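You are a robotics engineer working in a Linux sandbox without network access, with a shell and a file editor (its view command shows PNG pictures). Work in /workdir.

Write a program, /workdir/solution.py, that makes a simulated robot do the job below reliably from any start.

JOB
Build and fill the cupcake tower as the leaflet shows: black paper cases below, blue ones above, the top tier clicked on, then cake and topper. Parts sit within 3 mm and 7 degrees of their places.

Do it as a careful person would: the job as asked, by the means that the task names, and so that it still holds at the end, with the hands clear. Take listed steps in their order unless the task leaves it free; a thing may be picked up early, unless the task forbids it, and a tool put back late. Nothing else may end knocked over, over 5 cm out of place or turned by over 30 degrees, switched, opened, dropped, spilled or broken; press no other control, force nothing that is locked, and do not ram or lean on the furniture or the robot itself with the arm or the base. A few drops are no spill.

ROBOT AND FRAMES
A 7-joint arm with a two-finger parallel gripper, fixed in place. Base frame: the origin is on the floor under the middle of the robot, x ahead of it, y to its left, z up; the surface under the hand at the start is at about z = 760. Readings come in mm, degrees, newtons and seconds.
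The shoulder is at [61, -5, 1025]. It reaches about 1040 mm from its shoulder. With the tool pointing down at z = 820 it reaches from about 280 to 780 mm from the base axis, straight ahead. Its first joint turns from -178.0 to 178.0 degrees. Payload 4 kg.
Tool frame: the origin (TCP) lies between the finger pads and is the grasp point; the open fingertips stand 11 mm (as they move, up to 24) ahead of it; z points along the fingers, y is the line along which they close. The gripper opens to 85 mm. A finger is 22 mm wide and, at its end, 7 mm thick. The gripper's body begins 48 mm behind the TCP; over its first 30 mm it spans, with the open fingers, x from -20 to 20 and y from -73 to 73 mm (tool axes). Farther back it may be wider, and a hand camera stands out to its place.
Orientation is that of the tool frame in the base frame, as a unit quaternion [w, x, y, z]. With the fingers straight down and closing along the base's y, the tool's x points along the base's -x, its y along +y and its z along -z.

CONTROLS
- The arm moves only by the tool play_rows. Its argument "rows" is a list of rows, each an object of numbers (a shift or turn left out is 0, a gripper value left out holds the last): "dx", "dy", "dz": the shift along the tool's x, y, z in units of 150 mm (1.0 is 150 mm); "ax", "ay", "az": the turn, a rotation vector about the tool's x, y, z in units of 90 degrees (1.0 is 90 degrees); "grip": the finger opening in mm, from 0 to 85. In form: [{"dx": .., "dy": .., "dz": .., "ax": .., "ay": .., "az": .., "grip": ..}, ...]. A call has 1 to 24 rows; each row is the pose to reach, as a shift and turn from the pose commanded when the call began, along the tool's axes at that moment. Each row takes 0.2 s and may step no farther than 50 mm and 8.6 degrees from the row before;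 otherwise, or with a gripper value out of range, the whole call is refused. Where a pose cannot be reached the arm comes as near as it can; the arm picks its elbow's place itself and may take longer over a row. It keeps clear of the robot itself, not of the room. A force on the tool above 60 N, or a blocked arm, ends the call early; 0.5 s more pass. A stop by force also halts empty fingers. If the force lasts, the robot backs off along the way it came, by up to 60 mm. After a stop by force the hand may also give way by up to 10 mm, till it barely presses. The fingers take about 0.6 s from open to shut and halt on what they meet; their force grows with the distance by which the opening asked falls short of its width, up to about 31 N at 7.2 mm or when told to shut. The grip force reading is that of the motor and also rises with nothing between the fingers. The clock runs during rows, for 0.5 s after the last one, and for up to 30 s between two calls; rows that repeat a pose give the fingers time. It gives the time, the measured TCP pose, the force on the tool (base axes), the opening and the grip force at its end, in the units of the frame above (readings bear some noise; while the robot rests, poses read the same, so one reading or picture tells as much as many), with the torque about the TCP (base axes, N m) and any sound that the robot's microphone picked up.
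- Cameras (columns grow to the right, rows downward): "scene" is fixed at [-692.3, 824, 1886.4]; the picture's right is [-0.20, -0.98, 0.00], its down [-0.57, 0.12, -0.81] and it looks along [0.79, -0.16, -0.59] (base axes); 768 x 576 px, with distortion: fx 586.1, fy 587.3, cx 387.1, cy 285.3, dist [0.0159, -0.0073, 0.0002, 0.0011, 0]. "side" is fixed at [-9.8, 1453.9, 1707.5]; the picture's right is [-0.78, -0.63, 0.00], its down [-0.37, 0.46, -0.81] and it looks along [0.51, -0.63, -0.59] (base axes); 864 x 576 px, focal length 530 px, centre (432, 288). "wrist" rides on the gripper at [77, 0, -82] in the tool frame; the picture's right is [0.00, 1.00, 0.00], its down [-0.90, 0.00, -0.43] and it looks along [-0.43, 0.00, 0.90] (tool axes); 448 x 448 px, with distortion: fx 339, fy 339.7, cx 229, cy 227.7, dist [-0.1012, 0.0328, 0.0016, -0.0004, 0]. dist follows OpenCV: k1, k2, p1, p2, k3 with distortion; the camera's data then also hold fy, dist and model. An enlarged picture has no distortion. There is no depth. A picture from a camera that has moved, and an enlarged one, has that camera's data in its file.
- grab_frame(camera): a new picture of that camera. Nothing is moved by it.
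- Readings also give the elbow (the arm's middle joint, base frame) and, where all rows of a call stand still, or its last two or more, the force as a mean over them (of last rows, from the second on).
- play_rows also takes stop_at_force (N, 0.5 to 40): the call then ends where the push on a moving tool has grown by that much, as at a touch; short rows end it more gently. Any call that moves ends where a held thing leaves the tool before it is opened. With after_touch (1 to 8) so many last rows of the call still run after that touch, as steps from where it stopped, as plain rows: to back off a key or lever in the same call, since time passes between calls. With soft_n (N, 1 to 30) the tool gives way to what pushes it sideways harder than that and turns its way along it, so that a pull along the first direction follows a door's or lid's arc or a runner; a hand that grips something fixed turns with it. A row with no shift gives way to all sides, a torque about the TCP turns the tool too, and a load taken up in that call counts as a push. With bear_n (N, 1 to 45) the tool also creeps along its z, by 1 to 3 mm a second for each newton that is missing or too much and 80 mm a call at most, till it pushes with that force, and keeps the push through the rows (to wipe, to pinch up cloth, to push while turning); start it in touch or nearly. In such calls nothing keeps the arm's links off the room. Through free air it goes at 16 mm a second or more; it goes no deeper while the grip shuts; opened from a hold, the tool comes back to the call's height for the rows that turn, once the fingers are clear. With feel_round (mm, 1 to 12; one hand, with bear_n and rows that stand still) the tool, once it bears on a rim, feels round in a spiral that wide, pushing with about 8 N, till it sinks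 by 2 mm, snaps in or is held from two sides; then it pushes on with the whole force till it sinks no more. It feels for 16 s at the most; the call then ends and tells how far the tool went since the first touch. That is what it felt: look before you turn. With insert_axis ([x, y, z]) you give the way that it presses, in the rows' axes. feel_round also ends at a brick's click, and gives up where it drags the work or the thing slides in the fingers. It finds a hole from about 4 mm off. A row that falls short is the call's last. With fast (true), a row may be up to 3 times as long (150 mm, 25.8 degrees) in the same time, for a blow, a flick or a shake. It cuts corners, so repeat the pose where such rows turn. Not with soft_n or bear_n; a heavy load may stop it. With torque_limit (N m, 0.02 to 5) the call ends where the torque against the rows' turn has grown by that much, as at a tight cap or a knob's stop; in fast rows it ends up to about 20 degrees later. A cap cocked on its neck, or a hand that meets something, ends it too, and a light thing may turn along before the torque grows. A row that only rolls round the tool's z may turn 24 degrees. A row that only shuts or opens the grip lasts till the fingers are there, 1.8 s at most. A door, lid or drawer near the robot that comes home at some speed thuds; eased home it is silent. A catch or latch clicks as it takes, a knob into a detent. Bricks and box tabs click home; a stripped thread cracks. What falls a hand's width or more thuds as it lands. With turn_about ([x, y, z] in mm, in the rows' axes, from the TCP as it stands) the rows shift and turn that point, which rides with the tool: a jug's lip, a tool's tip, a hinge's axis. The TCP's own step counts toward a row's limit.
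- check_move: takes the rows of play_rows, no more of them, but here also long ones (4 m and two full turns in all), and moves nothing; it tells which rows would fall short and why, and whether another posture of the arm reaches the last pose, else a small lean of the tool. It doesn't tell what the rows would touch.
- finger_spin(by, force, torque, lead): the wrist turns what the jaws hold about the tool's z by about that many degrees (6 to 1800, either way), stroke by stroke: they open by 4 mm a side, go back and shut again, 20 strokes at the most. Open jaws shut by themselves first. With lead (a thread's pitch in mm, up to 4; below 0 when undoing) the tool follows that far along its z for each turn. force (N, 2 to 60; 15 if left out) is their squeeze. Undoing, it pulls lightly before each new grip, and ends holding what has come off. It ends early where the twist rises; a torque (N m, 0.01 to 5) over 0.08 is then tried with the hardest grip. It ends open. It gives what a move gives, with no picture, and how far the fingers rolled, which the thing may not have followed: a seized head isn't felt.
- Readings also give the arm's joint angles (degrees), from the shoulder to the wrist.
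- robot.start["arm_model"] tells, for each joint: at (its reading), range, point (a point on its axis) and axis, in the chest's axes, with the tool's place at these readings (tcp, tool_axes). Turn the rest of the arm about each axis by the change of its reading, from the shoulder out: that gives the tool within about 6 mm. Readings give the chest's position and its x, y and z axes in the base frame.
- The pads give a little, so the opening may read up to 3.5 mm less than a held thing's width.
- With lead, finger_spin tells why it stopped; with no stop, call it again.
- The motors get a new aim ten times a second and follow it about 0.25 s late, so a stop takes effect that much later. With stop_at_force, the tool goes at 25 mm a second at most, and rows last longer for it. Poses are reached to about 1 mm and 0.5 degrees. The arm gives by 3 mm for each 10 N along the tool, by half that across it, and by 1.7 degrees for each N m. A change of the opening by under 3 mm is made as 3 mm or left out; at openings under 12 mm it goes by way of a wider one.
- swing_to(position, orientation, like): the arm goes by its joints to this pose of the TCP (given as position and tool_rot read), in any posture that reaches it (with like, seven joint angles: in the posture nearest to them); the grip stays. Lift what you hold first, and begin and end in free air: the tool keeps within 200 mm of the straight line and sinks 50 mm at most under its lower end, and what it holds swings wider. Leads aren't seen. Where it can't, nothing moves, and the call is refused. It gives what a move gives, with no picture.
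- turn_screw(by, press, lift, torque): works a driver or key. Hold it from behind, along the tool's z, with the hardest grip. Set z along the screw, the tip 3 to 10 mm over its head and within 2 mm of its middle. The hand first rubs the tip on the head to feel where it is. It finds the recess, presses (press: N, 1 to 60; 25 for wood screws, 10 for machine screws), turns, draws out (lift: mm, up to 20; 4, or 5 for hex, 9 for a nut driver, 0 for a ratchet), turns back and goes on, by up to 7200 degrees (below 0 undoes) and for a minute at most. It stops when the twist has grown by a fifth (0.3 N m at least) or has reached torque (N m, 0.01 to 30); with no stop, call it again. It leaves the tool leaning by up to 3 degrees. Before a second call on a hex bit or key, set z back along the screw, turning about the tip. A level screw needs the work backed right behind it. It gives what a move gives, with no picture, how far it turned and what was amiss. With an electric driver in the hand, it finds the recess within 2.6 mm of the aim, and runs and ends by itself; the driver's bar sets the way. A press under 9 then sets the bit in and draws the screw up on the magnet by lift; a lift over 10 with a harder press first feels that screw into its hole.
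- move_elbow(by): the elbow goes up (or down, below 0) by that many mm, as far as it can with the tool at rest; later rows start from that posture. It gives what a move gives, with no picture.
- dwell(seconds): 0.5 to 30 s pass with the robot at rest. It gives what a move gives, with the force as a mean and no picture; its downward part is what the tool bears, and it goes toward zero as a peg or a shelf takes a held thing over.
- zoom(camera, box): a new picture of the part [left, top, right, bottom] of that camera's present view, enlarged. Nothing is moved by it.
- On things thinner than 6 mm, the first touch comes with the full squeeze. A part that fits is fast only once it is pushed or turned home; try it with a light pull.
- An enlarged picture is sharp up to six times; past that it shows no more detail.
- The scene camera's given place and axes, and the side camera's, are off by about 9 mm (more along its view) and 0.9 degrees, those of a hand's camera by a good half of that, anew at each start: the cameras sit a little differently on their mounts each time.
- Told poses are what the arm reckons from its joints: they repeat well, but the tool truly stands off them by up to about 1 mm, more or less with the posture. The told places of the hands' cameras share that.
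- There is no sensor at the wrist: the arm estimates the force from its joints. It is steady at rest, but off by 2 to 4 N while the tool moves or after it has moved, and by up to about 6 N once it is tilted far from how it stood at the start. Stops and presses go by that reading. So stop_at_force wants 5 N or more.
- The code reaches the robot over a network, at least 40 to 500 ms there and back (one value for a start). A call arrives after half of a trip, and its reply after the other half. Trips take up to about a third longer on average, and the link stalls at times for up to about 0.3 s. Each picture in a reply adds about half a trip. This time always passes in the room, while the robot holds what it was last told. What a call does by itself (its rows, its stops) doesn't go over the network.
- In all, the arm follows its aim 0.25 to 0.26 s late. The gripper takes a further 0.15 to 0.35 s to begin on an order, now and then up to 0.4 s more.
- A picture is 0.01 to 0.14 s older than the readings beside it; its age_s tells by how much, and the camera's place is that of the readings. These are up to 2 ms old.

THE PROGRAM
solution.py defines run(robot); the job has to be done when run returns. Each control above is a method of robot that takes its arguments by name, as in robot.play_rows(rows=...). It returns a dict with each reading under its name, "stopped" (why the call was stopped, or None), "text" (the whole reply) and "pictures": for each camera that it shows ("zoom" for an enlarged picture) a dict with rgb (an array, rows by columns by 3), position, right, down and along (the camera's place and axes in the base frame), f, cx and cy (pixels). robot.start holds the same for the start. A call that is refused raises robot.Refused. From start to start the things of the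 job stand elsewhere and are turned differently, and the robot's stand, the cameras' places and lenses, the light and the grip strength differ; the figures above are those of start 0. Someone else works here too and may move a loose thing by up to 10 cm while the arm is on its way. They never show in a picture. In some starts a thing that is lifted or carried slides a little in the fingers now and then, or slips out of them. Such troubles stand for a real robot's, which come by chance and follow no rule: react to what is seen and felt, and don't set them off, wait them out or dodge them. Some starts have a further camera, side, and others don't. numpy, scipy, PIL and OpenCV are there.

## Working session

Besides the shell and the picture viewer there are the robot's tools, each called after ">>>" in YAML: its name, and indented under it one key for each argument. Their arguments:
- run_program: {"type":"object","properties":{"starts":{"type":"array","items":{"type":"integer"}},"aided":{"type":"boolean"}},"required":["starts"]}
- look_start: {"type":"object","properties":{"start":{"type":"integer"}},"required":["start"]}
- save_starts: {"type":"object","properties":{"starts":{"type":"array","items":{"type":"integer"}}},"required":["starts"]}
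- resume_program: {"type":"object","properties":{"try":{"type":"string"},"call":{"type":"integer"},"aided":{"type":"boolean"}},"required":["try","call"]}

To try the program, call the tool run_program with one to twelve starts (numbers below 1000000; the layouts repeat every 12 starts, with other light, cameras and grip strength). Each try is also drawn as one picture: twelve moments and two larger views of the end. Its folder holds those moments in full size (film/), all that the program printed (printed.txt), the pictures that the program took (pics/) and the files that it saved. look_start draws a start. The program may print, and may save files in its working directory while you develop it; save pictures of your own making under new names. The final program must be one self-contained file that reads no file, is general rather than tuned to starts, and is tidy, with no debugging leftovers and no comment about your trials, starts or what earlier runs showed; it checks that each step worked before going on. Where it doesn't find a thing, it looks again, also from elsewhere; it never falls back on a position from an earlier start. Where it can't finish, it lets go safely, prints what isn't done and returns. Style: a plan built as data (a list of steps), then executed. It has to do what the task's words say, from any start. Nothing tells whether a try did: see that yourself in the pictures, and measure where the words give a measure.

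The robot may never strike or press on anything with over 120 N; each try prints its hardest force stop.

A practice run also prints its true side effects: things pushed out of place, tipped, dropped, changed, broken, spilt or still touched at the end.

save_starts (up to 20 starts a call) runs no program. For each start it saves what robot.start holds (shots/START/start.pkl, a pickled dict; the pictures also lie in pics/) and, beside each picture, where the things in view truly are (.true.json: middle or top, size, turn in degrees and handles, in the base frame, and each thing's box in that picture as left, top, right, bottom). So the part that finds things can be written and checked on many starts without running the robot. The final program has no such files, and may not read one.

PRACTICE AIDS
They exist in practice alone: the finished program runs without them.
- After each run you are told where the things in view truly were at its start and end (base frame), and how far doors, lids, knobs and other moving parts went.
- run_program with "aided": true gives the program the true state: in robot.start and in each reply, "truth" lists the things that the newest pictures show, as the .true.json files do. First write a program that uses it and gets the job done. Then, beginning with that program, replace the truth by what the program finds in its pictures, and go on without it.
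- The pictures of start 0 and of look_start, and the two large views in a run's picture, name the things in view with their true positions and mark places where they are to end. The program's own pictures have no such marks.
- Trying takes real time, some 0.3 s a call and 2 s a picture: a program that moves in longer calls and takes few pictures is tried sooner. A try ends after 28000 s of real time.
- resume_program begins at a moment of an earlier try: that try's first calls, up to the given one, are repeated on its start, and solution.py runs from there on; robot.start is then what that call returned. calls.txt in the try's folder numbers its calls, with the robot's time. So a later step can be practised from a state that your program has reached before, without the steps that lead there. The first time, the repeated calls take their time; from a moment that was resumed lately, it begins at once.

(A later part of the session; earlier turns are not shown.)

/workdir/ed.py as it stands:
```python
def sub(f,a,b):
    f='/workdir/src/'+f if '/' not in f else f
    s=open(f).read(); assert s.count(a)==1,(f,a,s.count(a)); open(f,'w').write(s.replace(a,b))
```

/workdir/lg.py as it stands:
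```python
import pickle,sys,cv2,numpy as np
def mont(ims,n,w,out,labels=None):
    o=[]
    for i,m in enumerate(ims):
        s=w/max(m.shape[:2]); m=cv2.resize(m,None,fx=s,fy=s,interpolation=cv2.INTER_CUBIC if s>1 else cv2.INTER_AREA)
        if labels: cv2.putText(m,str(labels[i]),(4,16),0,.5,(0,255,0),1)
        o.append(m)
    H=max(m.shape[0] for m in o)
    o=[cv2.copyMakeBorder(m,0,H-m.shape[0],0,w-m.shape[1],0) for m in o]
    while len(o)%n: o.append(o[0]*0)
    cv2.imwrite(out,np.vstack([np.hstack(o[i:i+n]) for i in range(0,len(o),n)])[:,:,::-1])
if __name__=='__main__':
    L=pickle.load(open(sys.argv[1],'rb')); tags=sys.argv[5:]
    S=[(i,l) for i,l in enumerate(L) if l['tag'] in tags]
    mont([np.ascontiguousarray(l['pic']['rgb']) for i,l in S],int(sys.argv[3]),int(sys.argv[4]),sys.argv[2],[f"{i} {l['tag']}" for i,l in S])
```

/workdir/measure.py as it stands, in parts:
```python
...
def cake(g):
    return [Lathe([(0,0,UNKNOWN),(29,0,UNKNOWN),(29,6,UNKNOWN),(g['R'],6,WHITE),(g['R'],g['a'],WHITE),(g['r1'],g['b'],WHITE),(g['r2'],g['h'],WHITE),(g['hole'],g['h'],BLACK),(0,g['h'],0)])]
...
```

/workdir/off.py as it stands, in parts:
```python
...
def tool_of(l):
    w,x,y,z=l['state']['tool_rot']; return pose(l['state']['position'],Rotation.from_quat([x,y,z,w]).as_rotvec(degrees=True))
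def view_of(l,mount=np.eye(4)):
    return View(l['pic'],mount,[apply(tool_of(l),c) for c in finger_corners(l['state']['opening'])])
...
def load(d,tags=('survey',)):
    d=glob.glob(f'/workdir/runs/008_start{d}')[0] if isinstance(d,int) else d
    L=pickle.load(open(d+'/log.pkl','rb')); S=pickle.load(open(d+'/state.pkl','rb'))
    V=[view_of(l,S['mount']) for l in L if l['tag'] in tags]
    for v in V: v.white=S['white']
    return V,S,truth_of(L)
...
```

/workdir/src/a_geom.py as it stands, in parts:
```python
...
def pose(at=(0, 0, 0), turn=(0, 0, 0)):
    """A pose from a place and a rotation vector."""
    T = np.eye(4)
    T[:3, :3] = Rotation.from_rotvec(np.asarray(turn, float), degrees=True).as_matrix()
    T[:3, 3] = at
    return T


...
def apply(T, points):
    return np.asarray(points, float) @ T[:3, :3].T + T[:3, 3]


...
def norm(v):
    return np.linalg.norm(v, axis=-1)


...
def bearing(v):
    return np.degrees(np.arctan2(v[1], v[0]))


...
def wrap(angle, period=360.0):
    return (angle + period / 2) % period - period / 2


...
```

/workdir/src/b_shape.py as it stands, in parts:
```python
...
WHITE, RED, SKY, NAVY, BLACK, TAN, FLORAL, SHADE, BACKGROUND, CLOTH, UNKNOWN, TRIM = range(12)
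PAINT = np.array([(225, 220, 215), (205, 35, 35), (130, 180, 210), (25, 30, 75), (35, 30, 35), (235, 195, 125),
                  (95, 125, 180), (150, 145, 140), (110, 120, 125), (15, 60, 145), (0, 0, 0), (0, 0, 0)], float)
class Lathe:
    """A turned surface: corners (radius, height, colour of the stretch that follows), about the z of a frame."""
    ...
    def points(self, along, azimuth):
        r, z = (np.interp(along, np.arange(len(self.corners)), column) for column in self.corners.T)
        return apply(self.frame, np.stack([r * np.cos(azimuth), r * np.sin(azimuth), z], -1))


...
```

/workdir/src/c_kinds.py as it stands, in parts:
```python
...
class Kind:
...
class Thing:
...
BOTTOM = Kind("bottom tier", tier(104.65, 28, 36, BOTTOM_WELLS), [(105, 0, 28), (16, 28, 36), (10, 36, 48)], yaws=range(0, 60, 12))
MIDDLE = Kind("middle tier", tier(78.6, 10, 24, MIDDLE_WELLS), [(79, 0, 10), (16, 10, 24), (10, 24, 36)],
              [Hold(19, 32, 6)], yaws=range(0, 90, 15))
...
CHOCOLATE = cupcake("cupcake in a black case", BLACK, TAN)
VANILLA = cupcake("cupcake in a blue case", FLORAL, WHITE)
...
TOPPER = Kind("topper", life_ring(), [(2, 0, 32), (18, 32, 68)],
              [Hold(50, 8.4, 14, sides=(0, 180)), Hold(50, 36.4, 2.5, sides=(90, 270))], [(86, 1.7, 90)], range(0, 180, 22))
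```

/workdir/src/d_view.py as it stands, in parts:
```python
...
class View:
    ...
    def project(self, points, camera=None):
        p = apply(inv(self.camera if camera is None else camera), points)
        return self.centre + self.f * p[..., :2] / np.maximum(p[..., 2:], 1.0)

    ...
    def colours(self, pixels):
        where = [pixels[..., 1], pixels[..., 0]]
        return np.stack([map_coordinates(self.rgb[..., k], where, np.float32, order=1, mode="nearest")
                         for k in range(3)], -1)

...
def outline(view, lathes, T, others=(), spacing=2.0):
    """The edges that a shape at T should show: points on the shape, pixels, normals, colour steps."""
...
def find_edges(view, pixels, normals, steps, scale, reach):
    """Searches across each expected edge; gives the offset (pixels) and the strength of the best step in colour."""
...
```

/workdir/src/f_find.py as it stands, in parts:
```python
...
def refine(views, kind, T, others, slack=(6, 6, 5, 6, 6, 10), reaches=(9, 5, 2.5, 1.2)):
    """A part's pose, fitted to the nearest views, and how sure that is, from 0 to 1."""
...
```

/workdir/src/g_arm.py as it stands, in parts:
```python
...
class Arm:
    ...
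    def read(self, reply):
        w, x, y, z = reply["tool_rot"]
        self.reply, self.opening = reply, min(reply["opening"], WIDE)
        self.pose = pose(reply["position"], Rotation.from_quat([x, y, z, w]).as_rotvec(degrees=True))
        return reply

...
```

View /workdir/runs/011_start24/film.png

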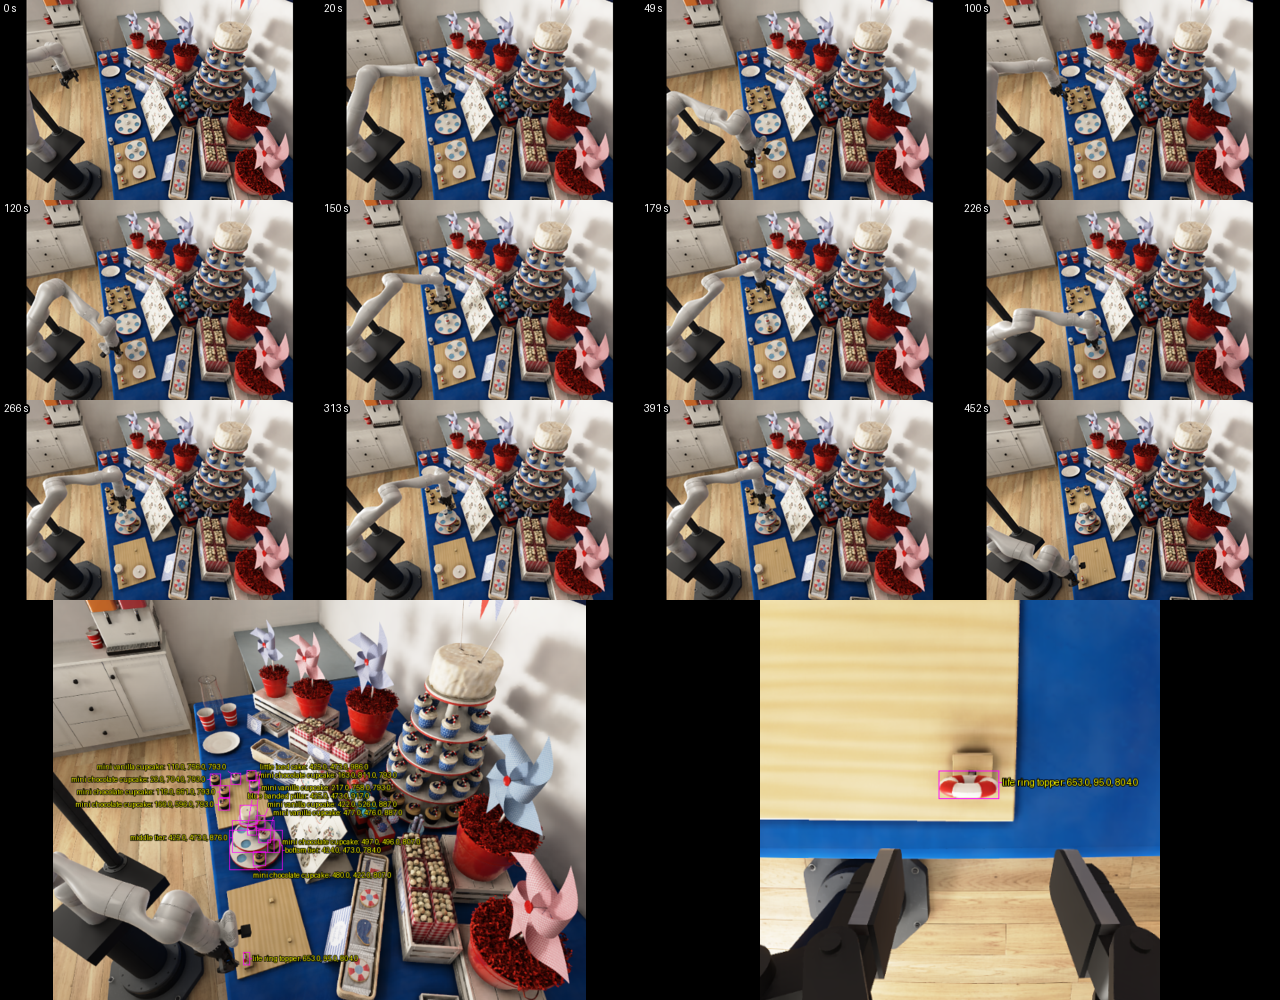

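```bash
cd /workdir
python3 - <<'E'
from off import *
L=pickle.load(open('runs/011_start24/log.pkl','rb'))
S=list(enumerate(L))[-9:]+[(i,l) for i,l in enumerate(L) if i in (24,25,32)]
mont([np.ascontiguousarray(l['pic']['rgb']) for i,l in S],4,400,'/tmp/m.png',[f"{i} {l['tag']}" for i,l in S])
E
```

```text
(no output)
```

View /tmp/m.png

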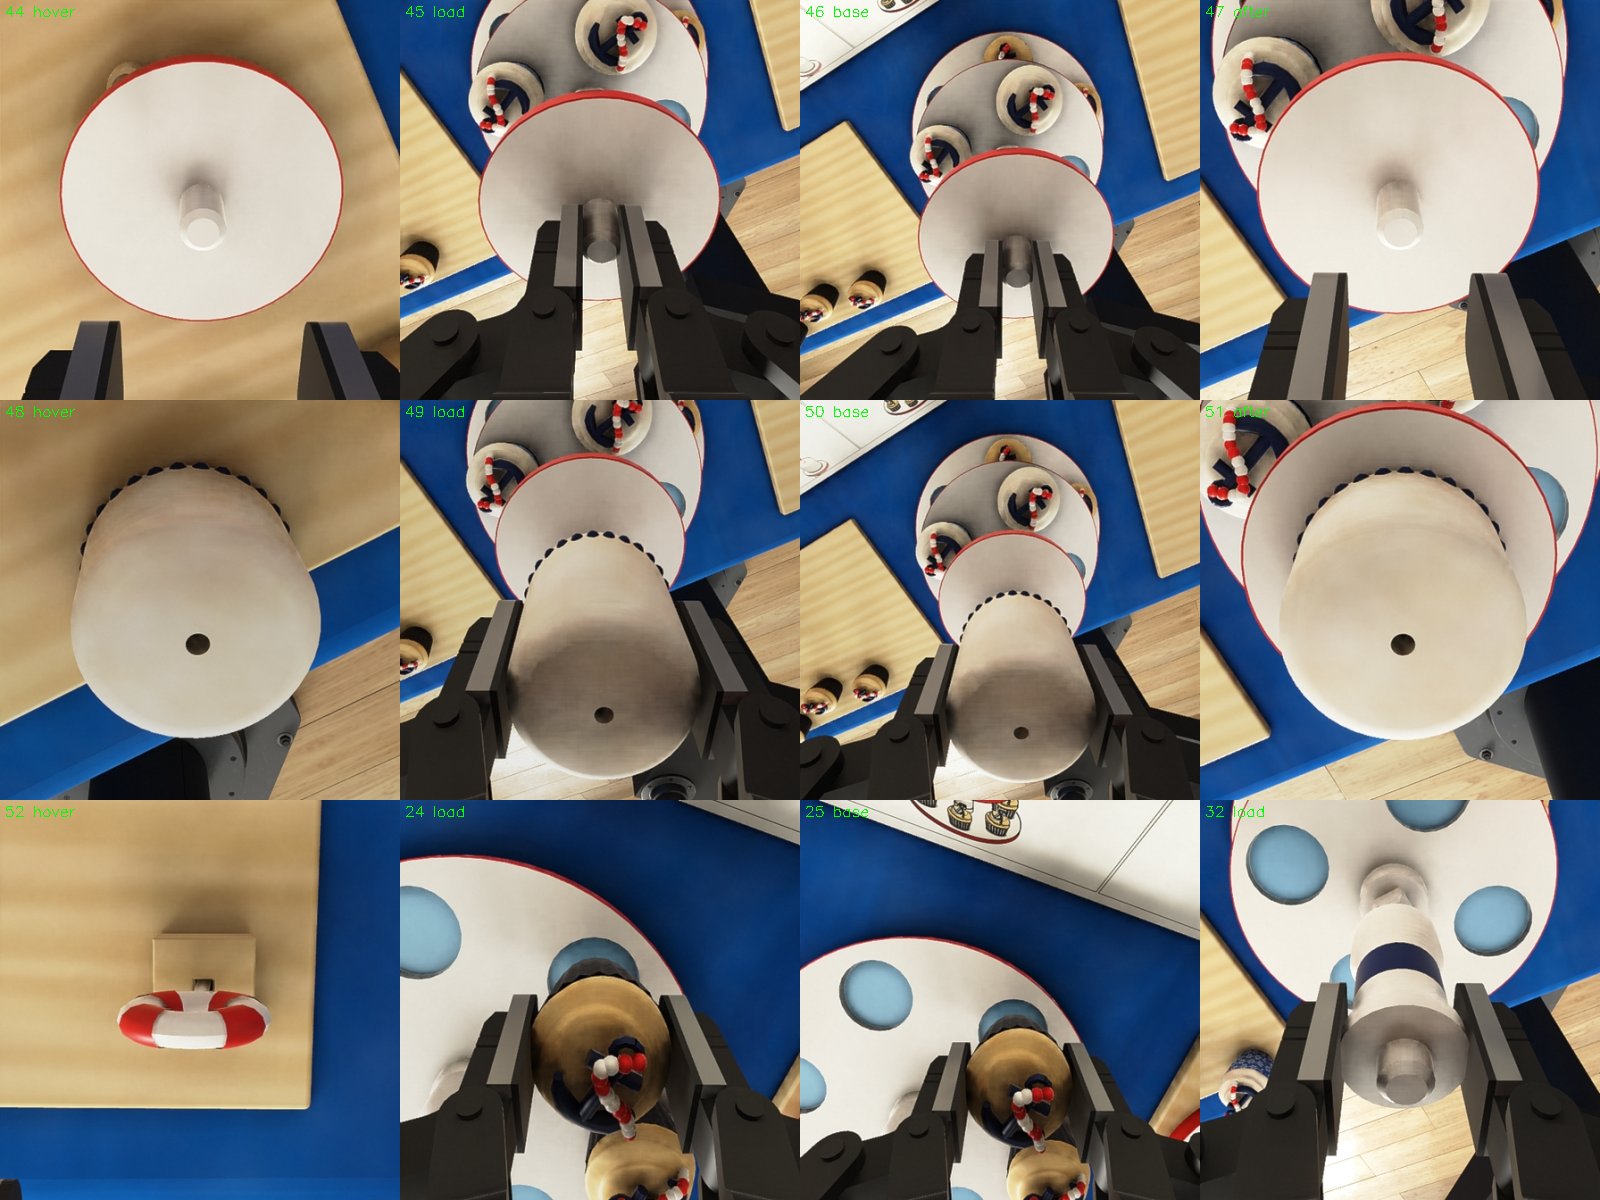

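```bash
cd /workdir/runs/011_start24 && sed -n '/=== step 14/,/=== step 15/p' log.txt | cut -c1-330; grep -h 'stopped in' log.txt | head -1 | cut -c130-; cat printed.txt | head; cd /workdir; python3 - <<'E'
from off import *
for st in range(24,36):
    S=pickle.load(open(f'runs/008_start{st}/found.pkl','rb')); start=pickle.load(open(f'shots/{st%12}/start.pkl','rb'))
    sh=np.array(start['chest position'])+[61,-5,0]
    o=[]
    for n,T in S['things']:
        r=norm((T[:3,3]-sh)[:2])
        if 'cupcake' not in n: o.append('%s %d'%(n[:4],r)+(' yaw%d'%wrap(bearing(T[:3,0])-bearing(T[:3,3]-sh),180) if n=='topper' else ''))
    print(st,int(sh[2]),sorted(o),max(int(norm((T[:3,3]-sh)[:2])) for n,T in S['things']))
E
```

```text
=== step 14 top tier
  #172 play 12   365.8 [713.4, 188.0, 891.8] j [11, 64, -21, 31, 18, 88, -6] F [-0.2, -1.2, 1.2] o 57.3 0.0  
  #173 play 4 g=33.0  368.0 [713.3, 187.7, 891.4] j [11, 64, -21, 31, 18, 88, -6] F [-0.5, -1.3, 1.4] o 33.3 0.0  ['mean force: [-0.62, -1.37, 1.62]']
  #174 pic 44 hover [131, 102, 343, 314]
measure top tier [710.  186.8 769.3] y-0.0 t0.0 d [-0.3 -0.4  0.1] [ 0. -0. -0.] met 1.00 rate 1.02
  #175 play 3   370.4 [710.7, 186.7, 861.3] j [10, 63, -20, 39, 18, 81, -8] F [0.5, -0.2, 1.6] o 33.3 0.1  
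  #176 play 4  {'stop_at_force': 8} 373.2 [709.5, 187.9, 816.1] j [10, 64, -20, 43, 18, 74, -8] F [0.8, -0.4, 1.5] o 33.3 0.1  
  #177 play 1   374.5 [710.7, 186.2, 817.3] j [10, 64, -20, 43, 19, 74, -9] F [0.3, 0.4, 1.4] o 33.3 0.1  
  #178 play 1   375.7 [709.9, 187.2, 815.7] j [10, 65, -20, 42, 19, 75, -8] F [0.4, 0.1, 1.0] o 33.3 0.0  
  #179 play 4 g=0.0  377.8 [709.9, 187.2, 815.9] j [10, 65, -20, 42, 18, 75, -8] F [0.5, 0.3, 1.2] o 12.8 32.9  ['mean force: [0.32, 0.22, 1.26]']
  #180 play 4   379.6 [709.3, 186.9, 843.9] j [10, 63, -20, 41, 18, 78, -8] F [-0.8, 0.0, 1.5] o 12.8 33.1  
  #181 play 10   382.7 [686.7, 180.9, 1024.8] j [13, 57, -19, 20, 16, 104, -4] F [0.9, 0.1, 0.4] o 12.8 33.3  
  #182 play 20   387.6 [425.9, 472.6, 1025.0] j [44, 44, -22, 47, 15, 91, -42] F [-0.5, -0.4, 0.8] o 12.5 32.1  
  #183 pic 45 load [58, 80, 426, 448]
load top tier [ 0.1 -0.1 50.6] y15.1 t179.3 d [-0.  -0.1  4. ] [-0.   0.5  0. ] met 1.00 rate 0.00
  #184 pic 46 base [0, 0, 448, 448]
measure middle tier [425.1 473.4 858.3] y48.6 t0.2 d [0.9 0.9 0. ] [ 0.   0.  -0.6] met 0.88 rate 0.17
  #185 play 2   390.7 [424.1, 472.8, 1007.2] j [44, 45, -22, 50, 15, 89, -42] F [0.4, -0.2, 0.4] o 12.5 33.1  
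  #186 play 1   392.0 [425.3, 473.4, 1007.0] j [44, 45, -22, 49, 15, 89, -42] F [0.3, -0.9, 0.3] o 12.5 33.0  
  #187 play 2  {'stop_at_force': 6} 393.8 [425.7, 473.3, 996.4] j [43, 45, -22, 51, 15, 87, -42] F [0.3, -0.9, 2.7] o 12.5 33.0 stopped in row 2: the force on the tool changed by as much as was asked; the commanded pose now lies on the row's line, as far along as the tool got ["stopped in row 2: the force on the tool changed by 
short 1.5228619646358084
  #188 play 6  {'bear_n': 12} 396.0 [425.7, 473.8, 995.9] j [43, 45, -22, 51, 15, 86, -42] F [-0.2, -1.3, 12.0] o 12.5 32.4  ['mean force: [-0.14, -1.15, 9.87]']
press 12 1.0218707299534344
  #189 play 6  {'bear_n': 20} 398.1 [426.2, 474.1, 992.7] j [43, 45, -22, 52, 15, 85, -43] F [-0.4, -2.2, 17.5] o 12.5 32.7  ['mean force: [-0.35, -1.55, 16.44]']
press 20 -2.1773659627049256
  #190 play 6  {'bear_n': 30} 400.2 [425.5, 474.0, 987.5] j [43, 44, -22, 54, 15, 84, -43] F [-0.9, -2.6, 29.0] o 12.5 33.1  ['mean force: [-0.74, -2.45, 24.74]', 'heard: snap']
press 30 -7.375261253863755
  #191 play 4 g=25.0  403.2 [425.2, 473.6, 988.0] j [43, 44, -22, 54, 15, 84, -43] F [0.2, -1.0, 2.6] o 25.3 0.0  ['mean force: [0.2, -1.0, 2.59]']
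  #192 play 7   405.6 [426.2, 473.6, 1041.6] j [45, 45, -21, 42, 15, 95, -41] F [1.7, -0.6, 0.2] o 25.6 0.0  
  #193 pic 47 after [117, 106, 359, 348]
measure top tier [424.7 473.2 944.3] y2.7 t0.1 d [ 0.1  0.4 -0. ] [-0.  0. -0.] met 0.85 rate 0.95
=== step 15 cake
topped in row 2: the force on the tool changed by as much as was asked; the commanded pose now lies on the row's line, as far along as the tool got ["stopped in row 2: the force on the tool changed by as much as was asked; the commanded pose now lies on the row's line, as far along as the tool got"]
TROUBLE the topper is no longer where it was
24 1024 ['blue 448', 'bott 599', 'cake 540', 'midd 627', 'red  520', 'top  677', 'topp 600 yaw-55'] 823
25 1024 ['blue 510', 'bott 628', 'cake 527', 'midd 620', 'red  468', 'top  647', 'topp 604 yaw-53'] 828
26 1024 ['blue 558', 'bott 598', 'cake 636', 'midd 662', 'red  517', 'top  760', 'topp 663 yaw-49'] 785
27 1024 ['blue 448', 'bott 571', 'cake 440', 'midd 565', 'red  429', 'top  658', 'topp 526 yaw-58'] 814
28 1024 ['blue 519', 'bott 606', 'cake 553', 'midd 632', 'red  486', 'top  765', 'topp 635 yaw-49'] 765
29 1024 ['blue 594', 'bott 568', 'cake 417', 'midd 569', 'red  461', 'top  682', 'topp 548 yaw-52'] 734
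30 1024 ['blue 423', 'bott 562', 'cake 457', 'midd 552', 'red  423', 'top  637', 'topp 513 yaw-57'] 817
31 1024 ['blue 432', 'bott 464', 'cake 505', 'midd 524', 'red  407', 'top  623', 'topp 534 yaw-43'] 678
32 1024 ['blue 676', 'bott 615', 'cake 608', 'midd 615', 'red  526', 'top  701', 'topp 596 yaw-52'] 801
33 1024 ['blue 490', 'bott 569', 'cake 537', 'midd 591', 'red  432', 'top  712', 'topp 603 yaw-45'] 753
34 1024 ['blue 545', 'bott 615', 'cake 599', 'midd 655', 'red  522', 'top  759', 'topp 656 yaw-49'] 759
35 1024 ['blue 530', 'bott 611', 'cake 626', 'midd 645', 'red  490', 'top  746', 'topp 654 yaw-46'] 773
```

```bash
cd /workdir && cat >> off.py <<'E'
def check(v,kind,T,others=(),k=2,half=None):
    """draws the expected edges: green met, red missed (with where the edge was found)"""
    m=cv2.resize(v.rgb,None,fx=k,fy=k,interpolation=cv2.INTER_CUBIC)
    pts,px,n,st,sc=outline(v,kind.lathes,T,others,1.5)
    if len(pts):
        off,s=find_edges(v,px,n,st,sc,1.5); ok=(s>16)&(np.abs(off/sc)<.45+.6/sc)
        for p,nn,o,ss,g in zip(px,n,off,s,ok):
            a=tuple(int(x) for x in (p+.5)*k); b=tuple(int(x) for x in (p+o*nn+.5)*k)
            cv2.circle(m,a,2,(0,255,0) if g else (255,0,0) if ss>16 else (255,0,255),-1)
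            if ss>16: cv2.line(m,a,b,(255,255,0),1)
    c=v.project(apply(T,Z*kind.height/2))*k; h=int(v.f*(half or kind.size)/norm(T[:3,3]-v.eye)*k*1.1)
    return np.ascontiguousarray(m[max(int(c[1])-h,0):int(c[1])+h,max(int(c[0])-h,0):int(c[0])+h])
def opened(d):
    d=glob.glob(f'/workdir/runs/{d}*')[0]
    L=pickle.load(open(d+'/log.pkl','rb')); S=pickle.load(open(d+'/state.pkl','rb'))
    def V(i):
        v=view_of(L[i],S['mount']); v.white=S['white']; return v
    return L,S,V
E
cat > o13.py <<'E'
from off import *
L,S,V=opened('011')
print([(i,l['tag']) for i,l in enumerate(L)][15:])
B=Thing(BOTTOM,pose((423.7,472.6,760.4),Z*-42.3)); M=Thing(MIDDLE,pose((424.6,472.8,858.3),Z*49.2))
ims=[]
for i,k,T,o in ((22,CHOCOLATE,pose((479.8,421.5,783.4)),[B]),(26,CHOCOLATE,pose((496.3,495.8,783.4)),[B]),(39,VANILLA,pose((421.7,525.9,863.3)),[M]),(43,VANILLA,pose((476.8,477,863.3)),[M]),(36,VANILLA,pose((195.8,522.6,769.2)),[]),(52,TOPPER,pose((652.3,95,769),Z*134.3),[])):
    if L[i]['tag'] not in('after','hover'): i-=1
    v=V(i); T,met=refine([v],k,T,o,(2,2,.1,.1,.1,1) if k is not TOPPER else (2,2,1,3,3,3),(3,1.5,1)); print(i,met,T[:3,3].round(1)); ims.append(check(v,k,T,o))
mont(ims,3,520,'/tmp/m.png')
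E
python3 o13.py
```

```text
[(15, 'hover'), (16, 'load'), (17, 'base'), (18, 'after'), (19, 'hover'), (20, 'load'), (21, 'base'), (22, 'after'), (23, 'hover'), (24, 'load'), (25, 'base'), (26, 'after'), (27, 'hover'), (28, 'load'), (29, 'base'), (30, 'after'), (31, 'hover'), (32, 'load'), (33, 'base'), (34, 'after'), (35, 'hover'), (36, 'load'), (37, 'base'), (38, 'after'), (39, 'hover'), (40, 'hover'), (41, 'load'), (42, 'base'), (43, 'after'), (44, 'hover'), (45, 'load'), (46, 'base'), (47, 'after'), (48, 'hover'), (49, 'load'), (50, 'base'), (51, 'after'), (52, 'hover')]
22 0.6075949367088608 [480.4 420.9 783.4]
26 0.6 [496.3 495.9 783.4]
39 0.0 [421.7 525.9 863.3]
43 0.74 [476.5 476.8 863.3]
35 0.9655172413793104 [195.9 522.7 769.2]
52 0.8292682926829268 [653.   94.3 768.8]Traceback (most recent call last):
  File "/workdir/o13.py", line 9, in <module>
    mont(ims,3,520,'/tmp/m.png')
    ~~~~^^^^^^^^^^^^^^^^^^^^^^^^
  File "/workdir/lg.py", line 5, in mont
    s=w/max(m.shape[:2]); m=cv2.resize(m,None,fx=s,fy=s,interpolation=cv2.INTER_CUBIC if s>1 else cv2.INTER_AREA)
      ~^~~~~~~~~~~~~~~~~
ZeroDivisionError: division by zero
```

View /tmp/m.png

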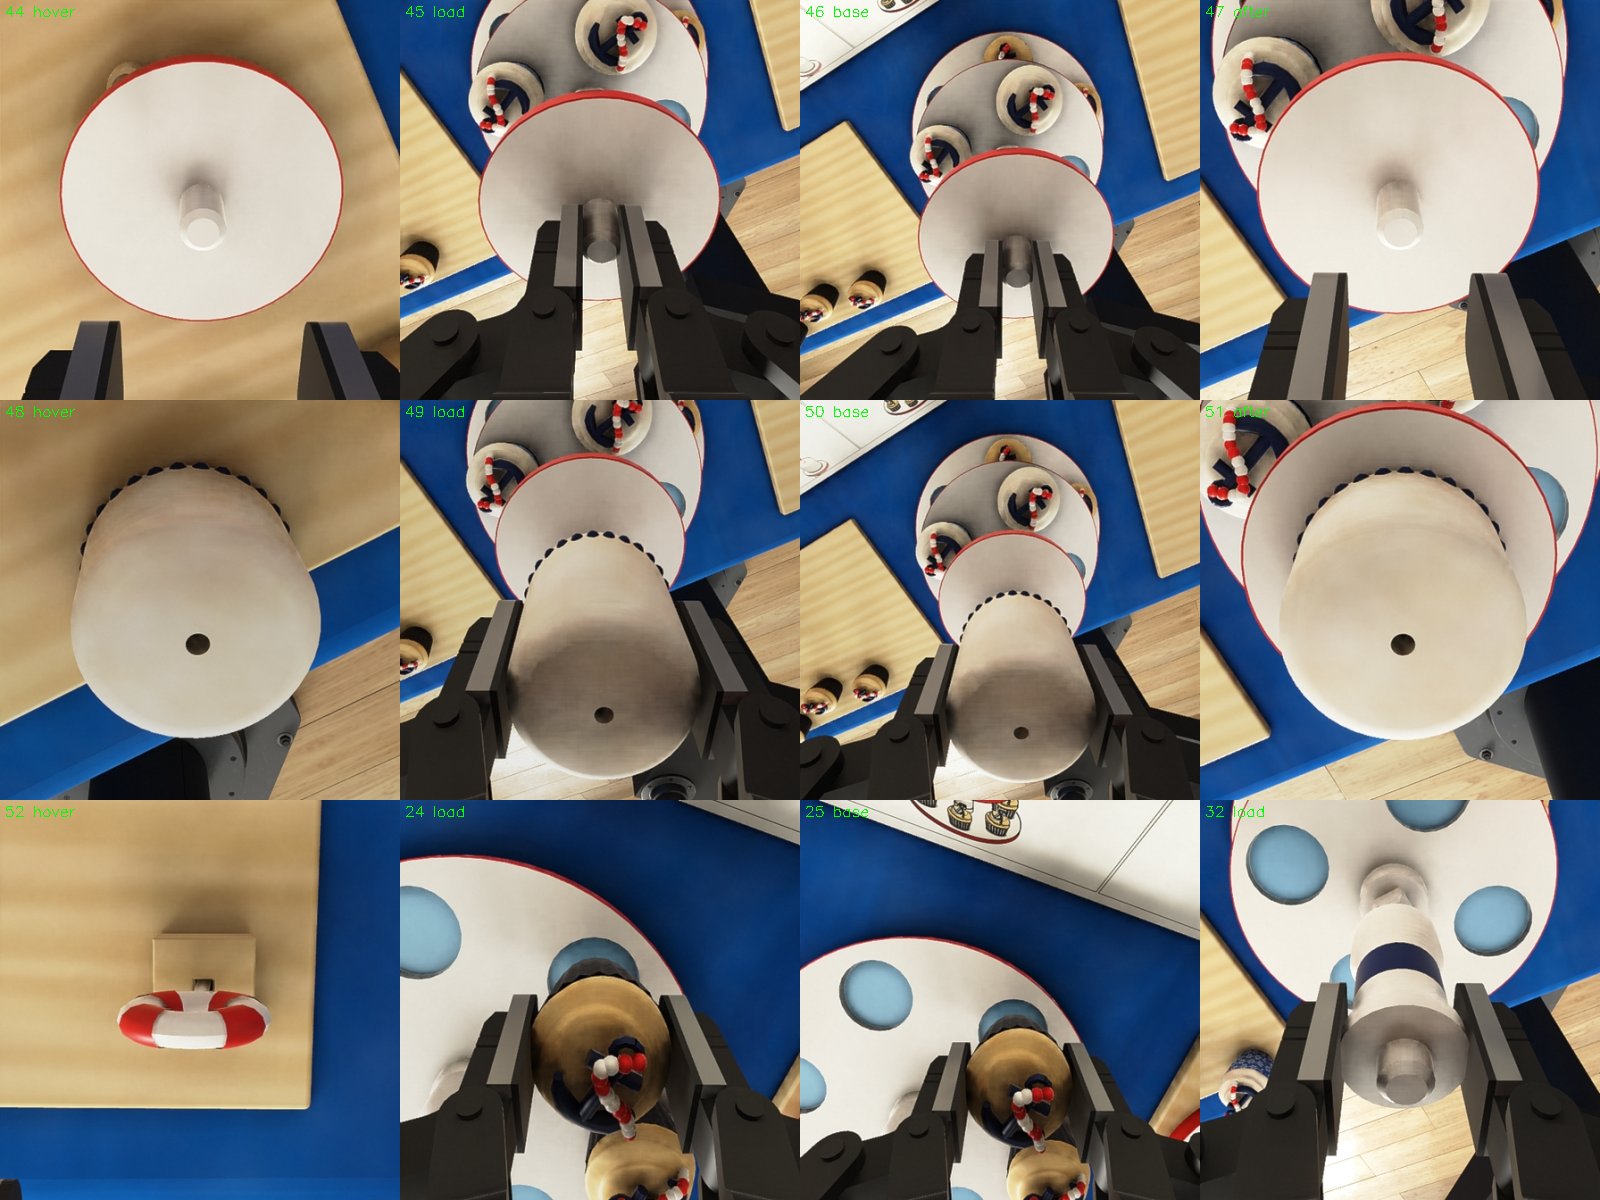

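```bash
cd /workdir && sed -i 's/(39,VANILLA/(38,VANILLA/' o13.py && python3 o13.py | tail -6
```

```text
22 0.6075949367088608 [480.4 420.9 783.4]
26 0.6 [496.3 495.9 783.4]
38 0.8611111111111112 [421.9 525.4 863.3]
43 0.74 [476.5 476.8 863.3]
35 0.9655172413793104 [195.9 522.7 769.2]
52 0.8292682926829268 [653.   94.3 768.8]
```

View /tmp/m.png

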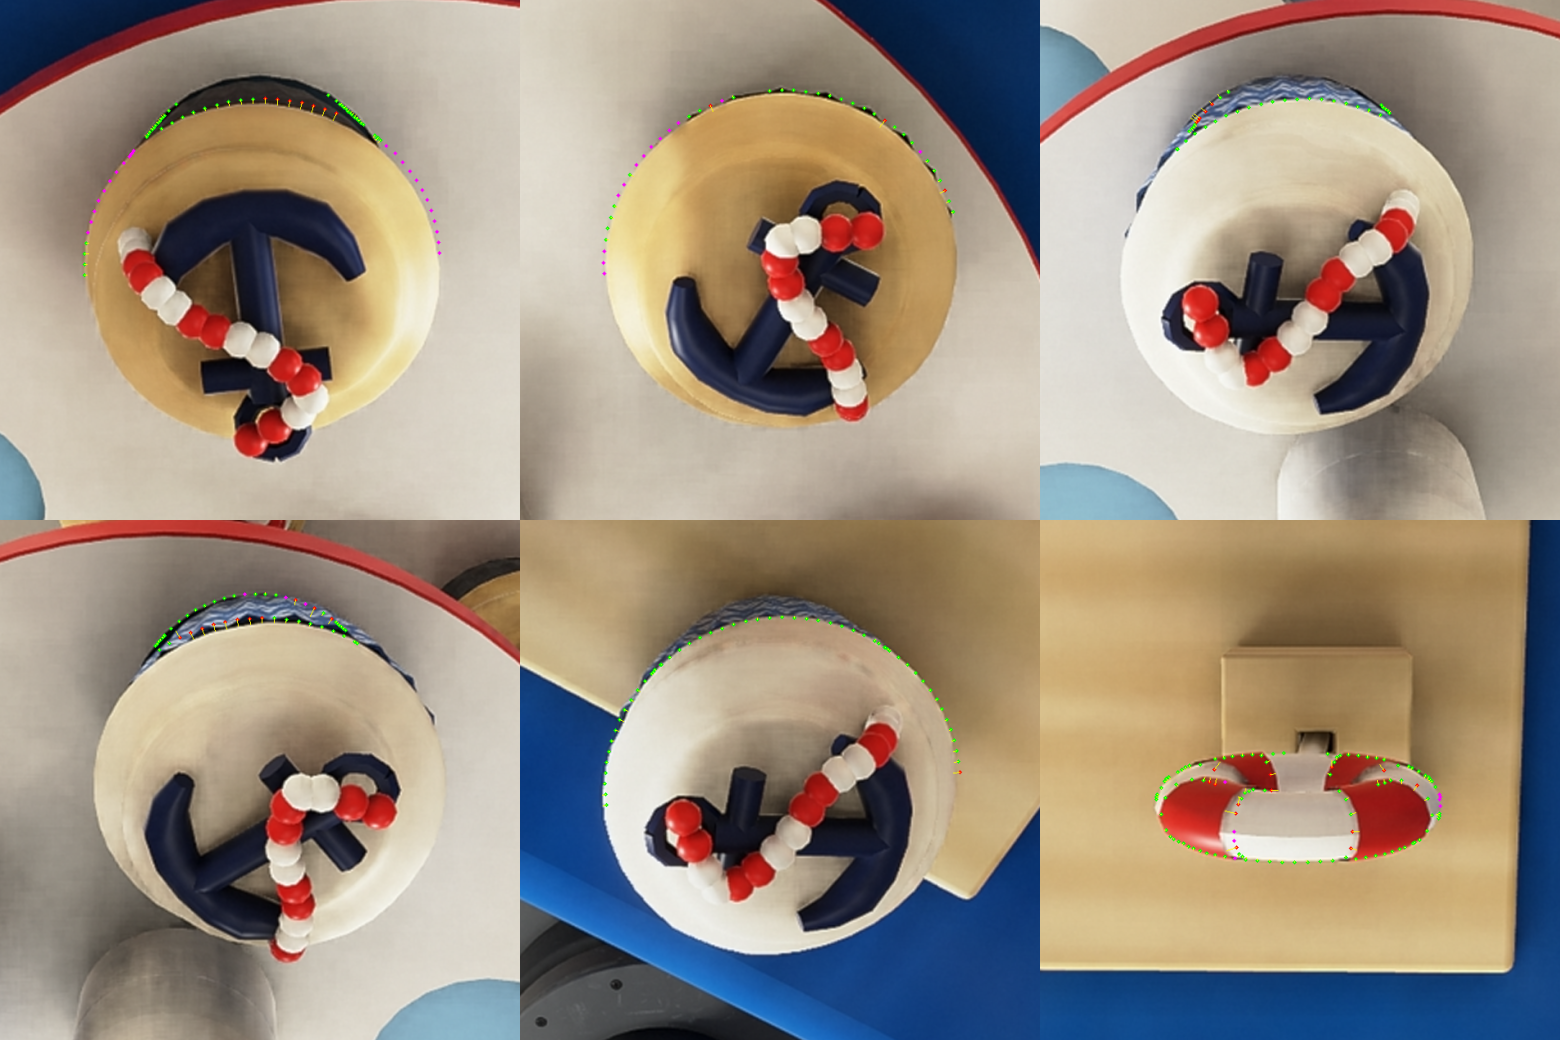

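```bash
cd /workdir && cat > o14.py <<'E'
from off import *
L,S,V=opened('011')
B=Thing(BOTTOM,pose((423.7,472.6,760.4),Z*-42.3))
v=V(22); T=pose((480.4,420.9,783.4))
pts,px,n,st,sc=outline(v,CHOCOLATE.lathes,T,[B],1.5)
off,s=find_edges(v,px,n,st,sc,1.5)
for i in np.flatnonzero(s<16)[::4]: print(pts[i].round(1),px[i].round(),st[i].round(2),v.colours(px[i:i+1]+4*n[i]).round(),v.colours(px[i:i+1]-4*n[i]).round())
E
python3 o14.py
```

```text
[22.9  0.  31. ] [131. 174.] [ 0.11 -0.27 -0.96] [[176. 137.  82.]] [[120. 103.  90.]]
[22.1  6.  31. ] [120. 199.] [ 0.11 -0.27 -0.96] [[187. 147.  91.]] [[138. 119. 104.]]
[-15.5 -16.8  31. ] [331. 205.] [ 0.11 -0.27 -0.96] [[237. 225. 175.]] [[197. 187. 172.]]
[-10.6 -20.3  31. ] [322. 180.] [ 0.11 -0.27 -0.96] [[212. 197. 158.]] [[187. 177. 163.]]
[ -4.9 -22.4  31. ] [306. 158.] [ 0.11 -0.27 -0.96] [[181. 164. 133.]] [[167. 159. 146.]]
[22.8 -1.5 31. ] [135. 169.] [ 0.11 -0.27 -0.96] [[176. 136.  82.]] [[120. 102.  90.]]
```

```bash
cd /workdir && python3 - <<'E'
from ed import sub
sub('b_shape.py',"(235, 195, 125)","(270, 225, 155)")
E
cat > o15.py <<'E'
from off import *
from scipy.optimize import least_squares
L,S,V=opened('011')
B=Thing(BOTTOM,pose((423.7,472.6,760.4),Z*-42.3)); M=Thing(MIDDLE,pose((424.6,472.8,858.3),Z*49.2))
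def held(i,T): return tool_of(L[i])@np.diag([1,.86,1,1])@T
def inh(x,y,z,t): return pose((x,y,z),Y*t)
items=[(19,0,pose((296.6,603.2,769.2)),[]),(22,0,pose((480.4,420.9,783.4)),[B]),(23,0,pose((270.8,703.9,769.2)),[]),(26,0,pose((496.3,495.9,783.4)),[B]),
 (35,1,pose((195.9,522.7,769.2)),[]),(38,1,pose((421.9,525.4,863.3)),[M]),(39,1,pose((218.2,649.4,769.2)),[]),(40,1,pose((218,649.1,769.2)),[]),(43,1,pose((476.5,476.8,863.3)),[M]),
 (20,0,held(20,inh(-1,0,36.5,180)),[]),(36,1,held(36,inh(.3,0,36.6,180)),[]),(41,1,held(41,inh(0,0,36.6,180)),[])]
def lathe(p,van):
    case,ic=(FLORAL,WHITE) if van else (BLACK,TAN)
    return [Lathe([(0,0,case),(p[0],0,case),(p[1],p[2],ic),(p[3],p[4],ic),(p[5],p[6],ic),(p[7],p[8],ic),(14,p[8]+.5,UNKNOWN),(14,50,TRIM),(0,50,TRIM)])]
p0=np.array([17.8,22.6,29.3,22.7,32,21,37,18,41.]); p=p0.copy(); D=np.zeros((len(items),3)); VV=[V(i) for i,*_ in items]
for it,reach in enumerate((3,2.5,2,1.5,1.5,1.2)):
    Ms=[]
    for (i,van,T,o),v,d in zip(items,VV,D):
        la=lathe(p,van); Tn=pose(d)@T
        pts,px,n,st,sc=outline(v,la,Tn,o,1.2); off,s=find_edges(v,px,n,st,sc,reach); g=s>16
        r=np.hypot(pts[:,0],pts[:,1]); C=la[0].corners; al=np.linspace(0,len(C)-1,(len(C)-1)*50+1); cr=np.interp(al,np.arange(len(C)),C[:,0]); cz=np.interp(al,np.arange(len(C)),C[:,1])
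        a=al[np.argmin((r[:,None]-cr)**2+(pts[:,2:3]-cz)**2,1)]
        Ms.append((a[g],np.arctan2(pts[:,1],pts[:,0])[g],(px+off[:,None]*n)[g],n[g],sc[g]))
    def res(x):
        q=x[:len(p)]; dd=x[len(p):].reshape(-1,3); out=[(q-p0)/3*.2,(dd/[3,3,.3]*.2).ravel()]
        for (i,van,T,o),v,d,(a,az,f,n,sc) in zip(items,VV,dd,Ms):
            out.append(np.sum((v.project(apply(pose(d)@T,lathe(q,van)[0].points(a,az)))-f)*n,1)/sc)
        return np.concatenate(out)
    r=least_squares(res,np.r_[p,D.ravel()],loss='cauchy',f_scale=.25,max_nfev=15); p=r.x[:len(p)]; D=r.x[len(p):].reshape(-1,3)
    print(p.round(2),np.median(np.abs(r.fun)).round(3),len(r.fun))
print(D.round(1))
ims=[check(v,Kind('',lathe(p,van),CHOCOLATE.solids),pose(d)@T,o) for (i,van,T,o),v,d in zip(items,VV,D)]
mont(ims,4,400,'/tmp/m.png')
E
python3 o15.py
```

```text
[18.52 22.82 27.61 22.92 28.92 21.23 33.52 17.83 40.48] 0.102 1219
[18.55 22.86 27.69 22.96 28.83 20.44 35.75 15.45 43.37] 0.087 1240
[18.43 22.79 27.73 22.93 29.08 20.08 36.84 16.65 40.17] 0.091 1285
[18.47 22.75 27.56 22.92 29.09 20.65 35.37 18.   41.  ] 0.089 1256
[18.44 22.73 27.54 22.92 29.16 20.52 35.79 22.49 32.63] 0.091 1211
[18.45 22.74 27.55 22.94 29.17 26.25 28.96 22.67 30.54] 0.087 1155
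[[ 0.2 -0.2  2.7]
 [-0.3  1.2  0.1]
 [-0.1 -0.3 -2. ]
 [-0.2 -0.9 -1.6]
 [-0.2 -0.6  0.1]
 [-0.2 -0.7  0. ]
 [-0.  -0.4 -0.3]
 [-0.  -0.6  0. ]
 [-0.7 -0.3  0.1]
 [-0.3 -0.4  1.8]
 [ 0.5 -1.1 -0. ]
 [-0.5 -0.9 -0.1]]
```

View /tmp/m.png

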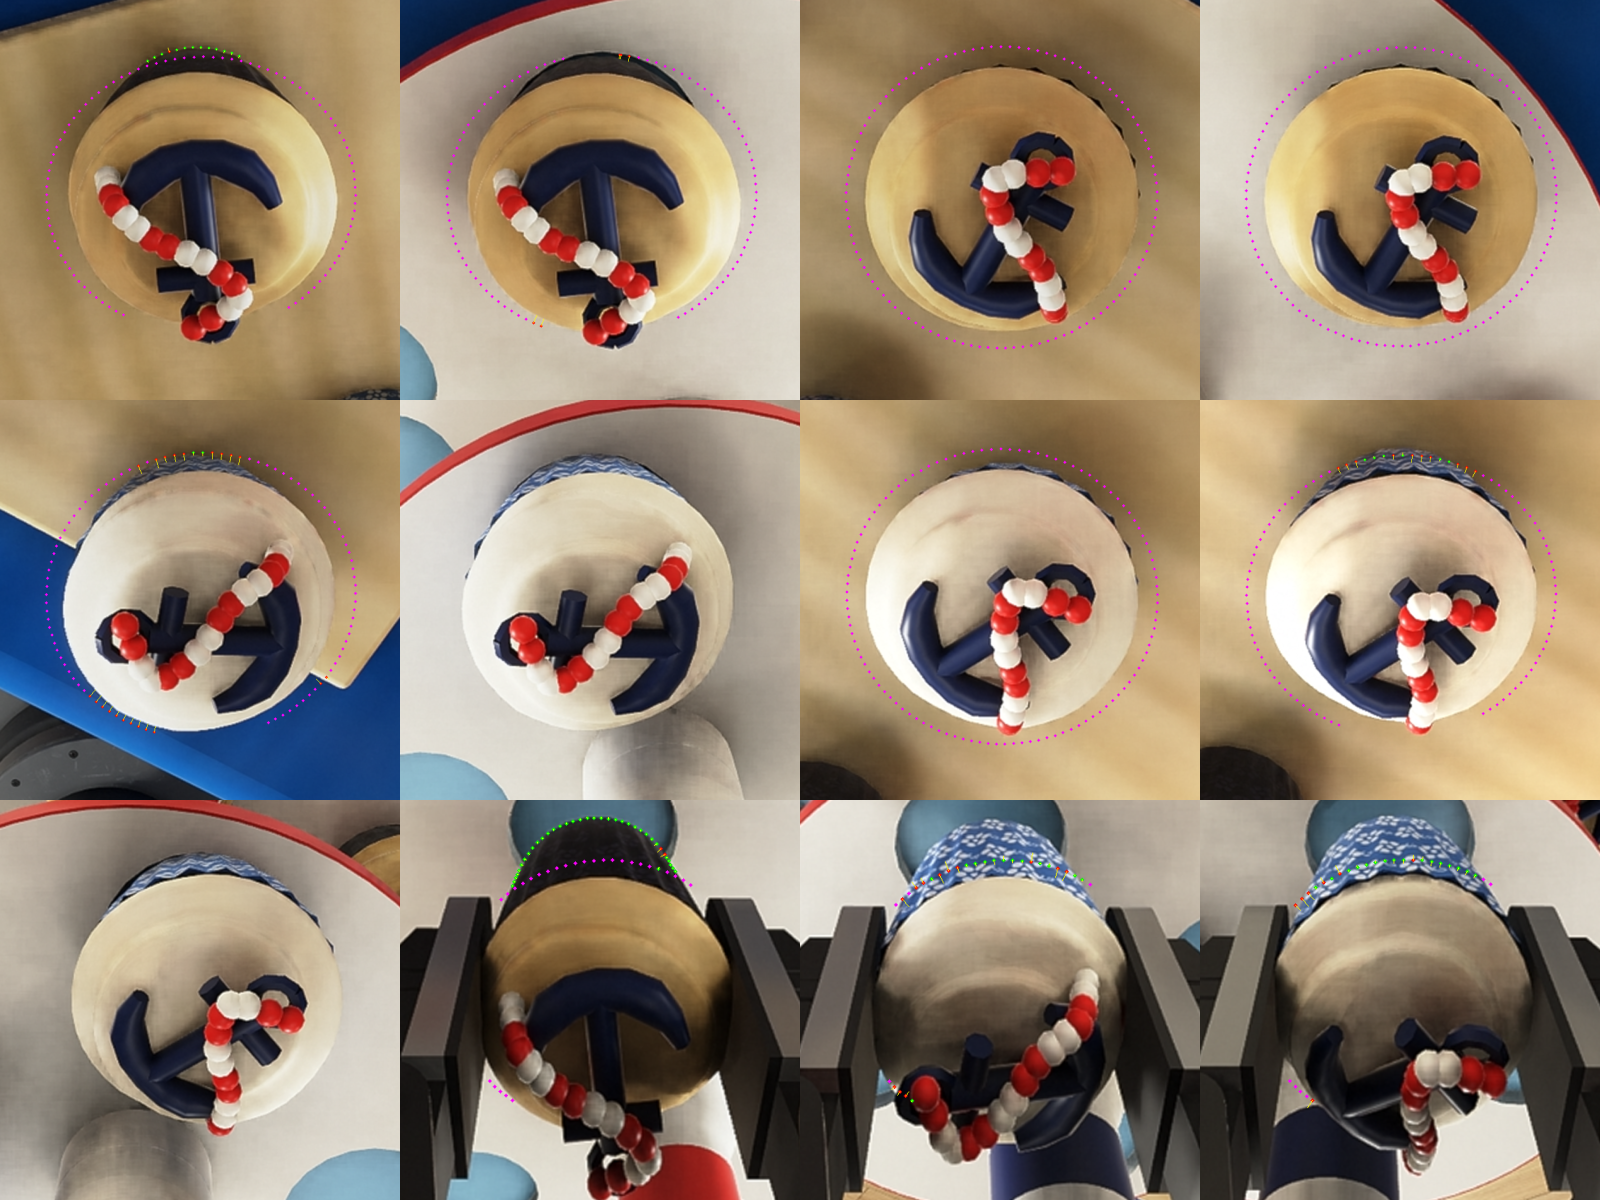

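```bash
cd /workdir && python3 - <<'E'
s=open('o15.py').read()
s=s.replace("out=[(q-p0)/3*.2,(dd/[3,3,.3]*.2).ravel()]","out=[(q-p0)/np.array([1,1,2,1,2,1,2,.3,.3])*1.5,(dd/[3,3,.2]*1.5).ravel()]")
s=s.replace("out.append(np.sum((v.project(apply(pose(d)@T,lathe(q,van)[0].points(a,az)))-f)*n,1)/sc)","e=np.sum((v.project(apply(pose(d)@T,lathe(q,van)[0].points(a,az)))-f)*n,1)/sc; out.append(np.sign(e)*np.sqrt(np.log1p((e/.3)**2)))")
s=s.replace("loss='cauchy',f_scale=.25,","").replace("21,37,18,41.","20.8,37,17,40.5")
open('o15.py','w').write(s)
E
python3 o15.py
```

```text
[18.27 22.74 28.26 22.8  29.33 19.98 36.78 17.   40.5 ] 0.357 1215
[18.25 22.74 28.36 22.81 29.36 20.13 36.74 17.   40.5 ] 0.35 1309
[18.23 22.75 28.41 22.81 29.39 20.16 36.69 17.   40.5 ] 0.347 1305
[18.22 22.75 28.44 22.81 29.37 20.21 36.53 17.   40.5 ] 0.33 1281
[18.23 22.76 28.43 22.81 29.34 20.21 36.44 17.   40.5 ] 0.327 1285
[18.23 22.76 28.42 22.82 29.26 20.14 36.5  17.   40.5 ] 0.31 1263
[[ 0.1  0.3  0.1]
 [-0.2  1.   0.1]
 [ 0.  -0.  -0.2]
 [-0.2 -0.5 -0.1]
 [-0.1 -0.5 -0. ]
 [-0.1 -0.5  0. ]
 [ 0.1 -0.2  0.1]
 [ 0.  -0.4  0.1]
 [-0.5 -0.2  0. ]
 [-0.6  0.   0. ]
 [ 0.6 -0.7 -0. ]
 [-0.  -0.8 -0. ]]
```

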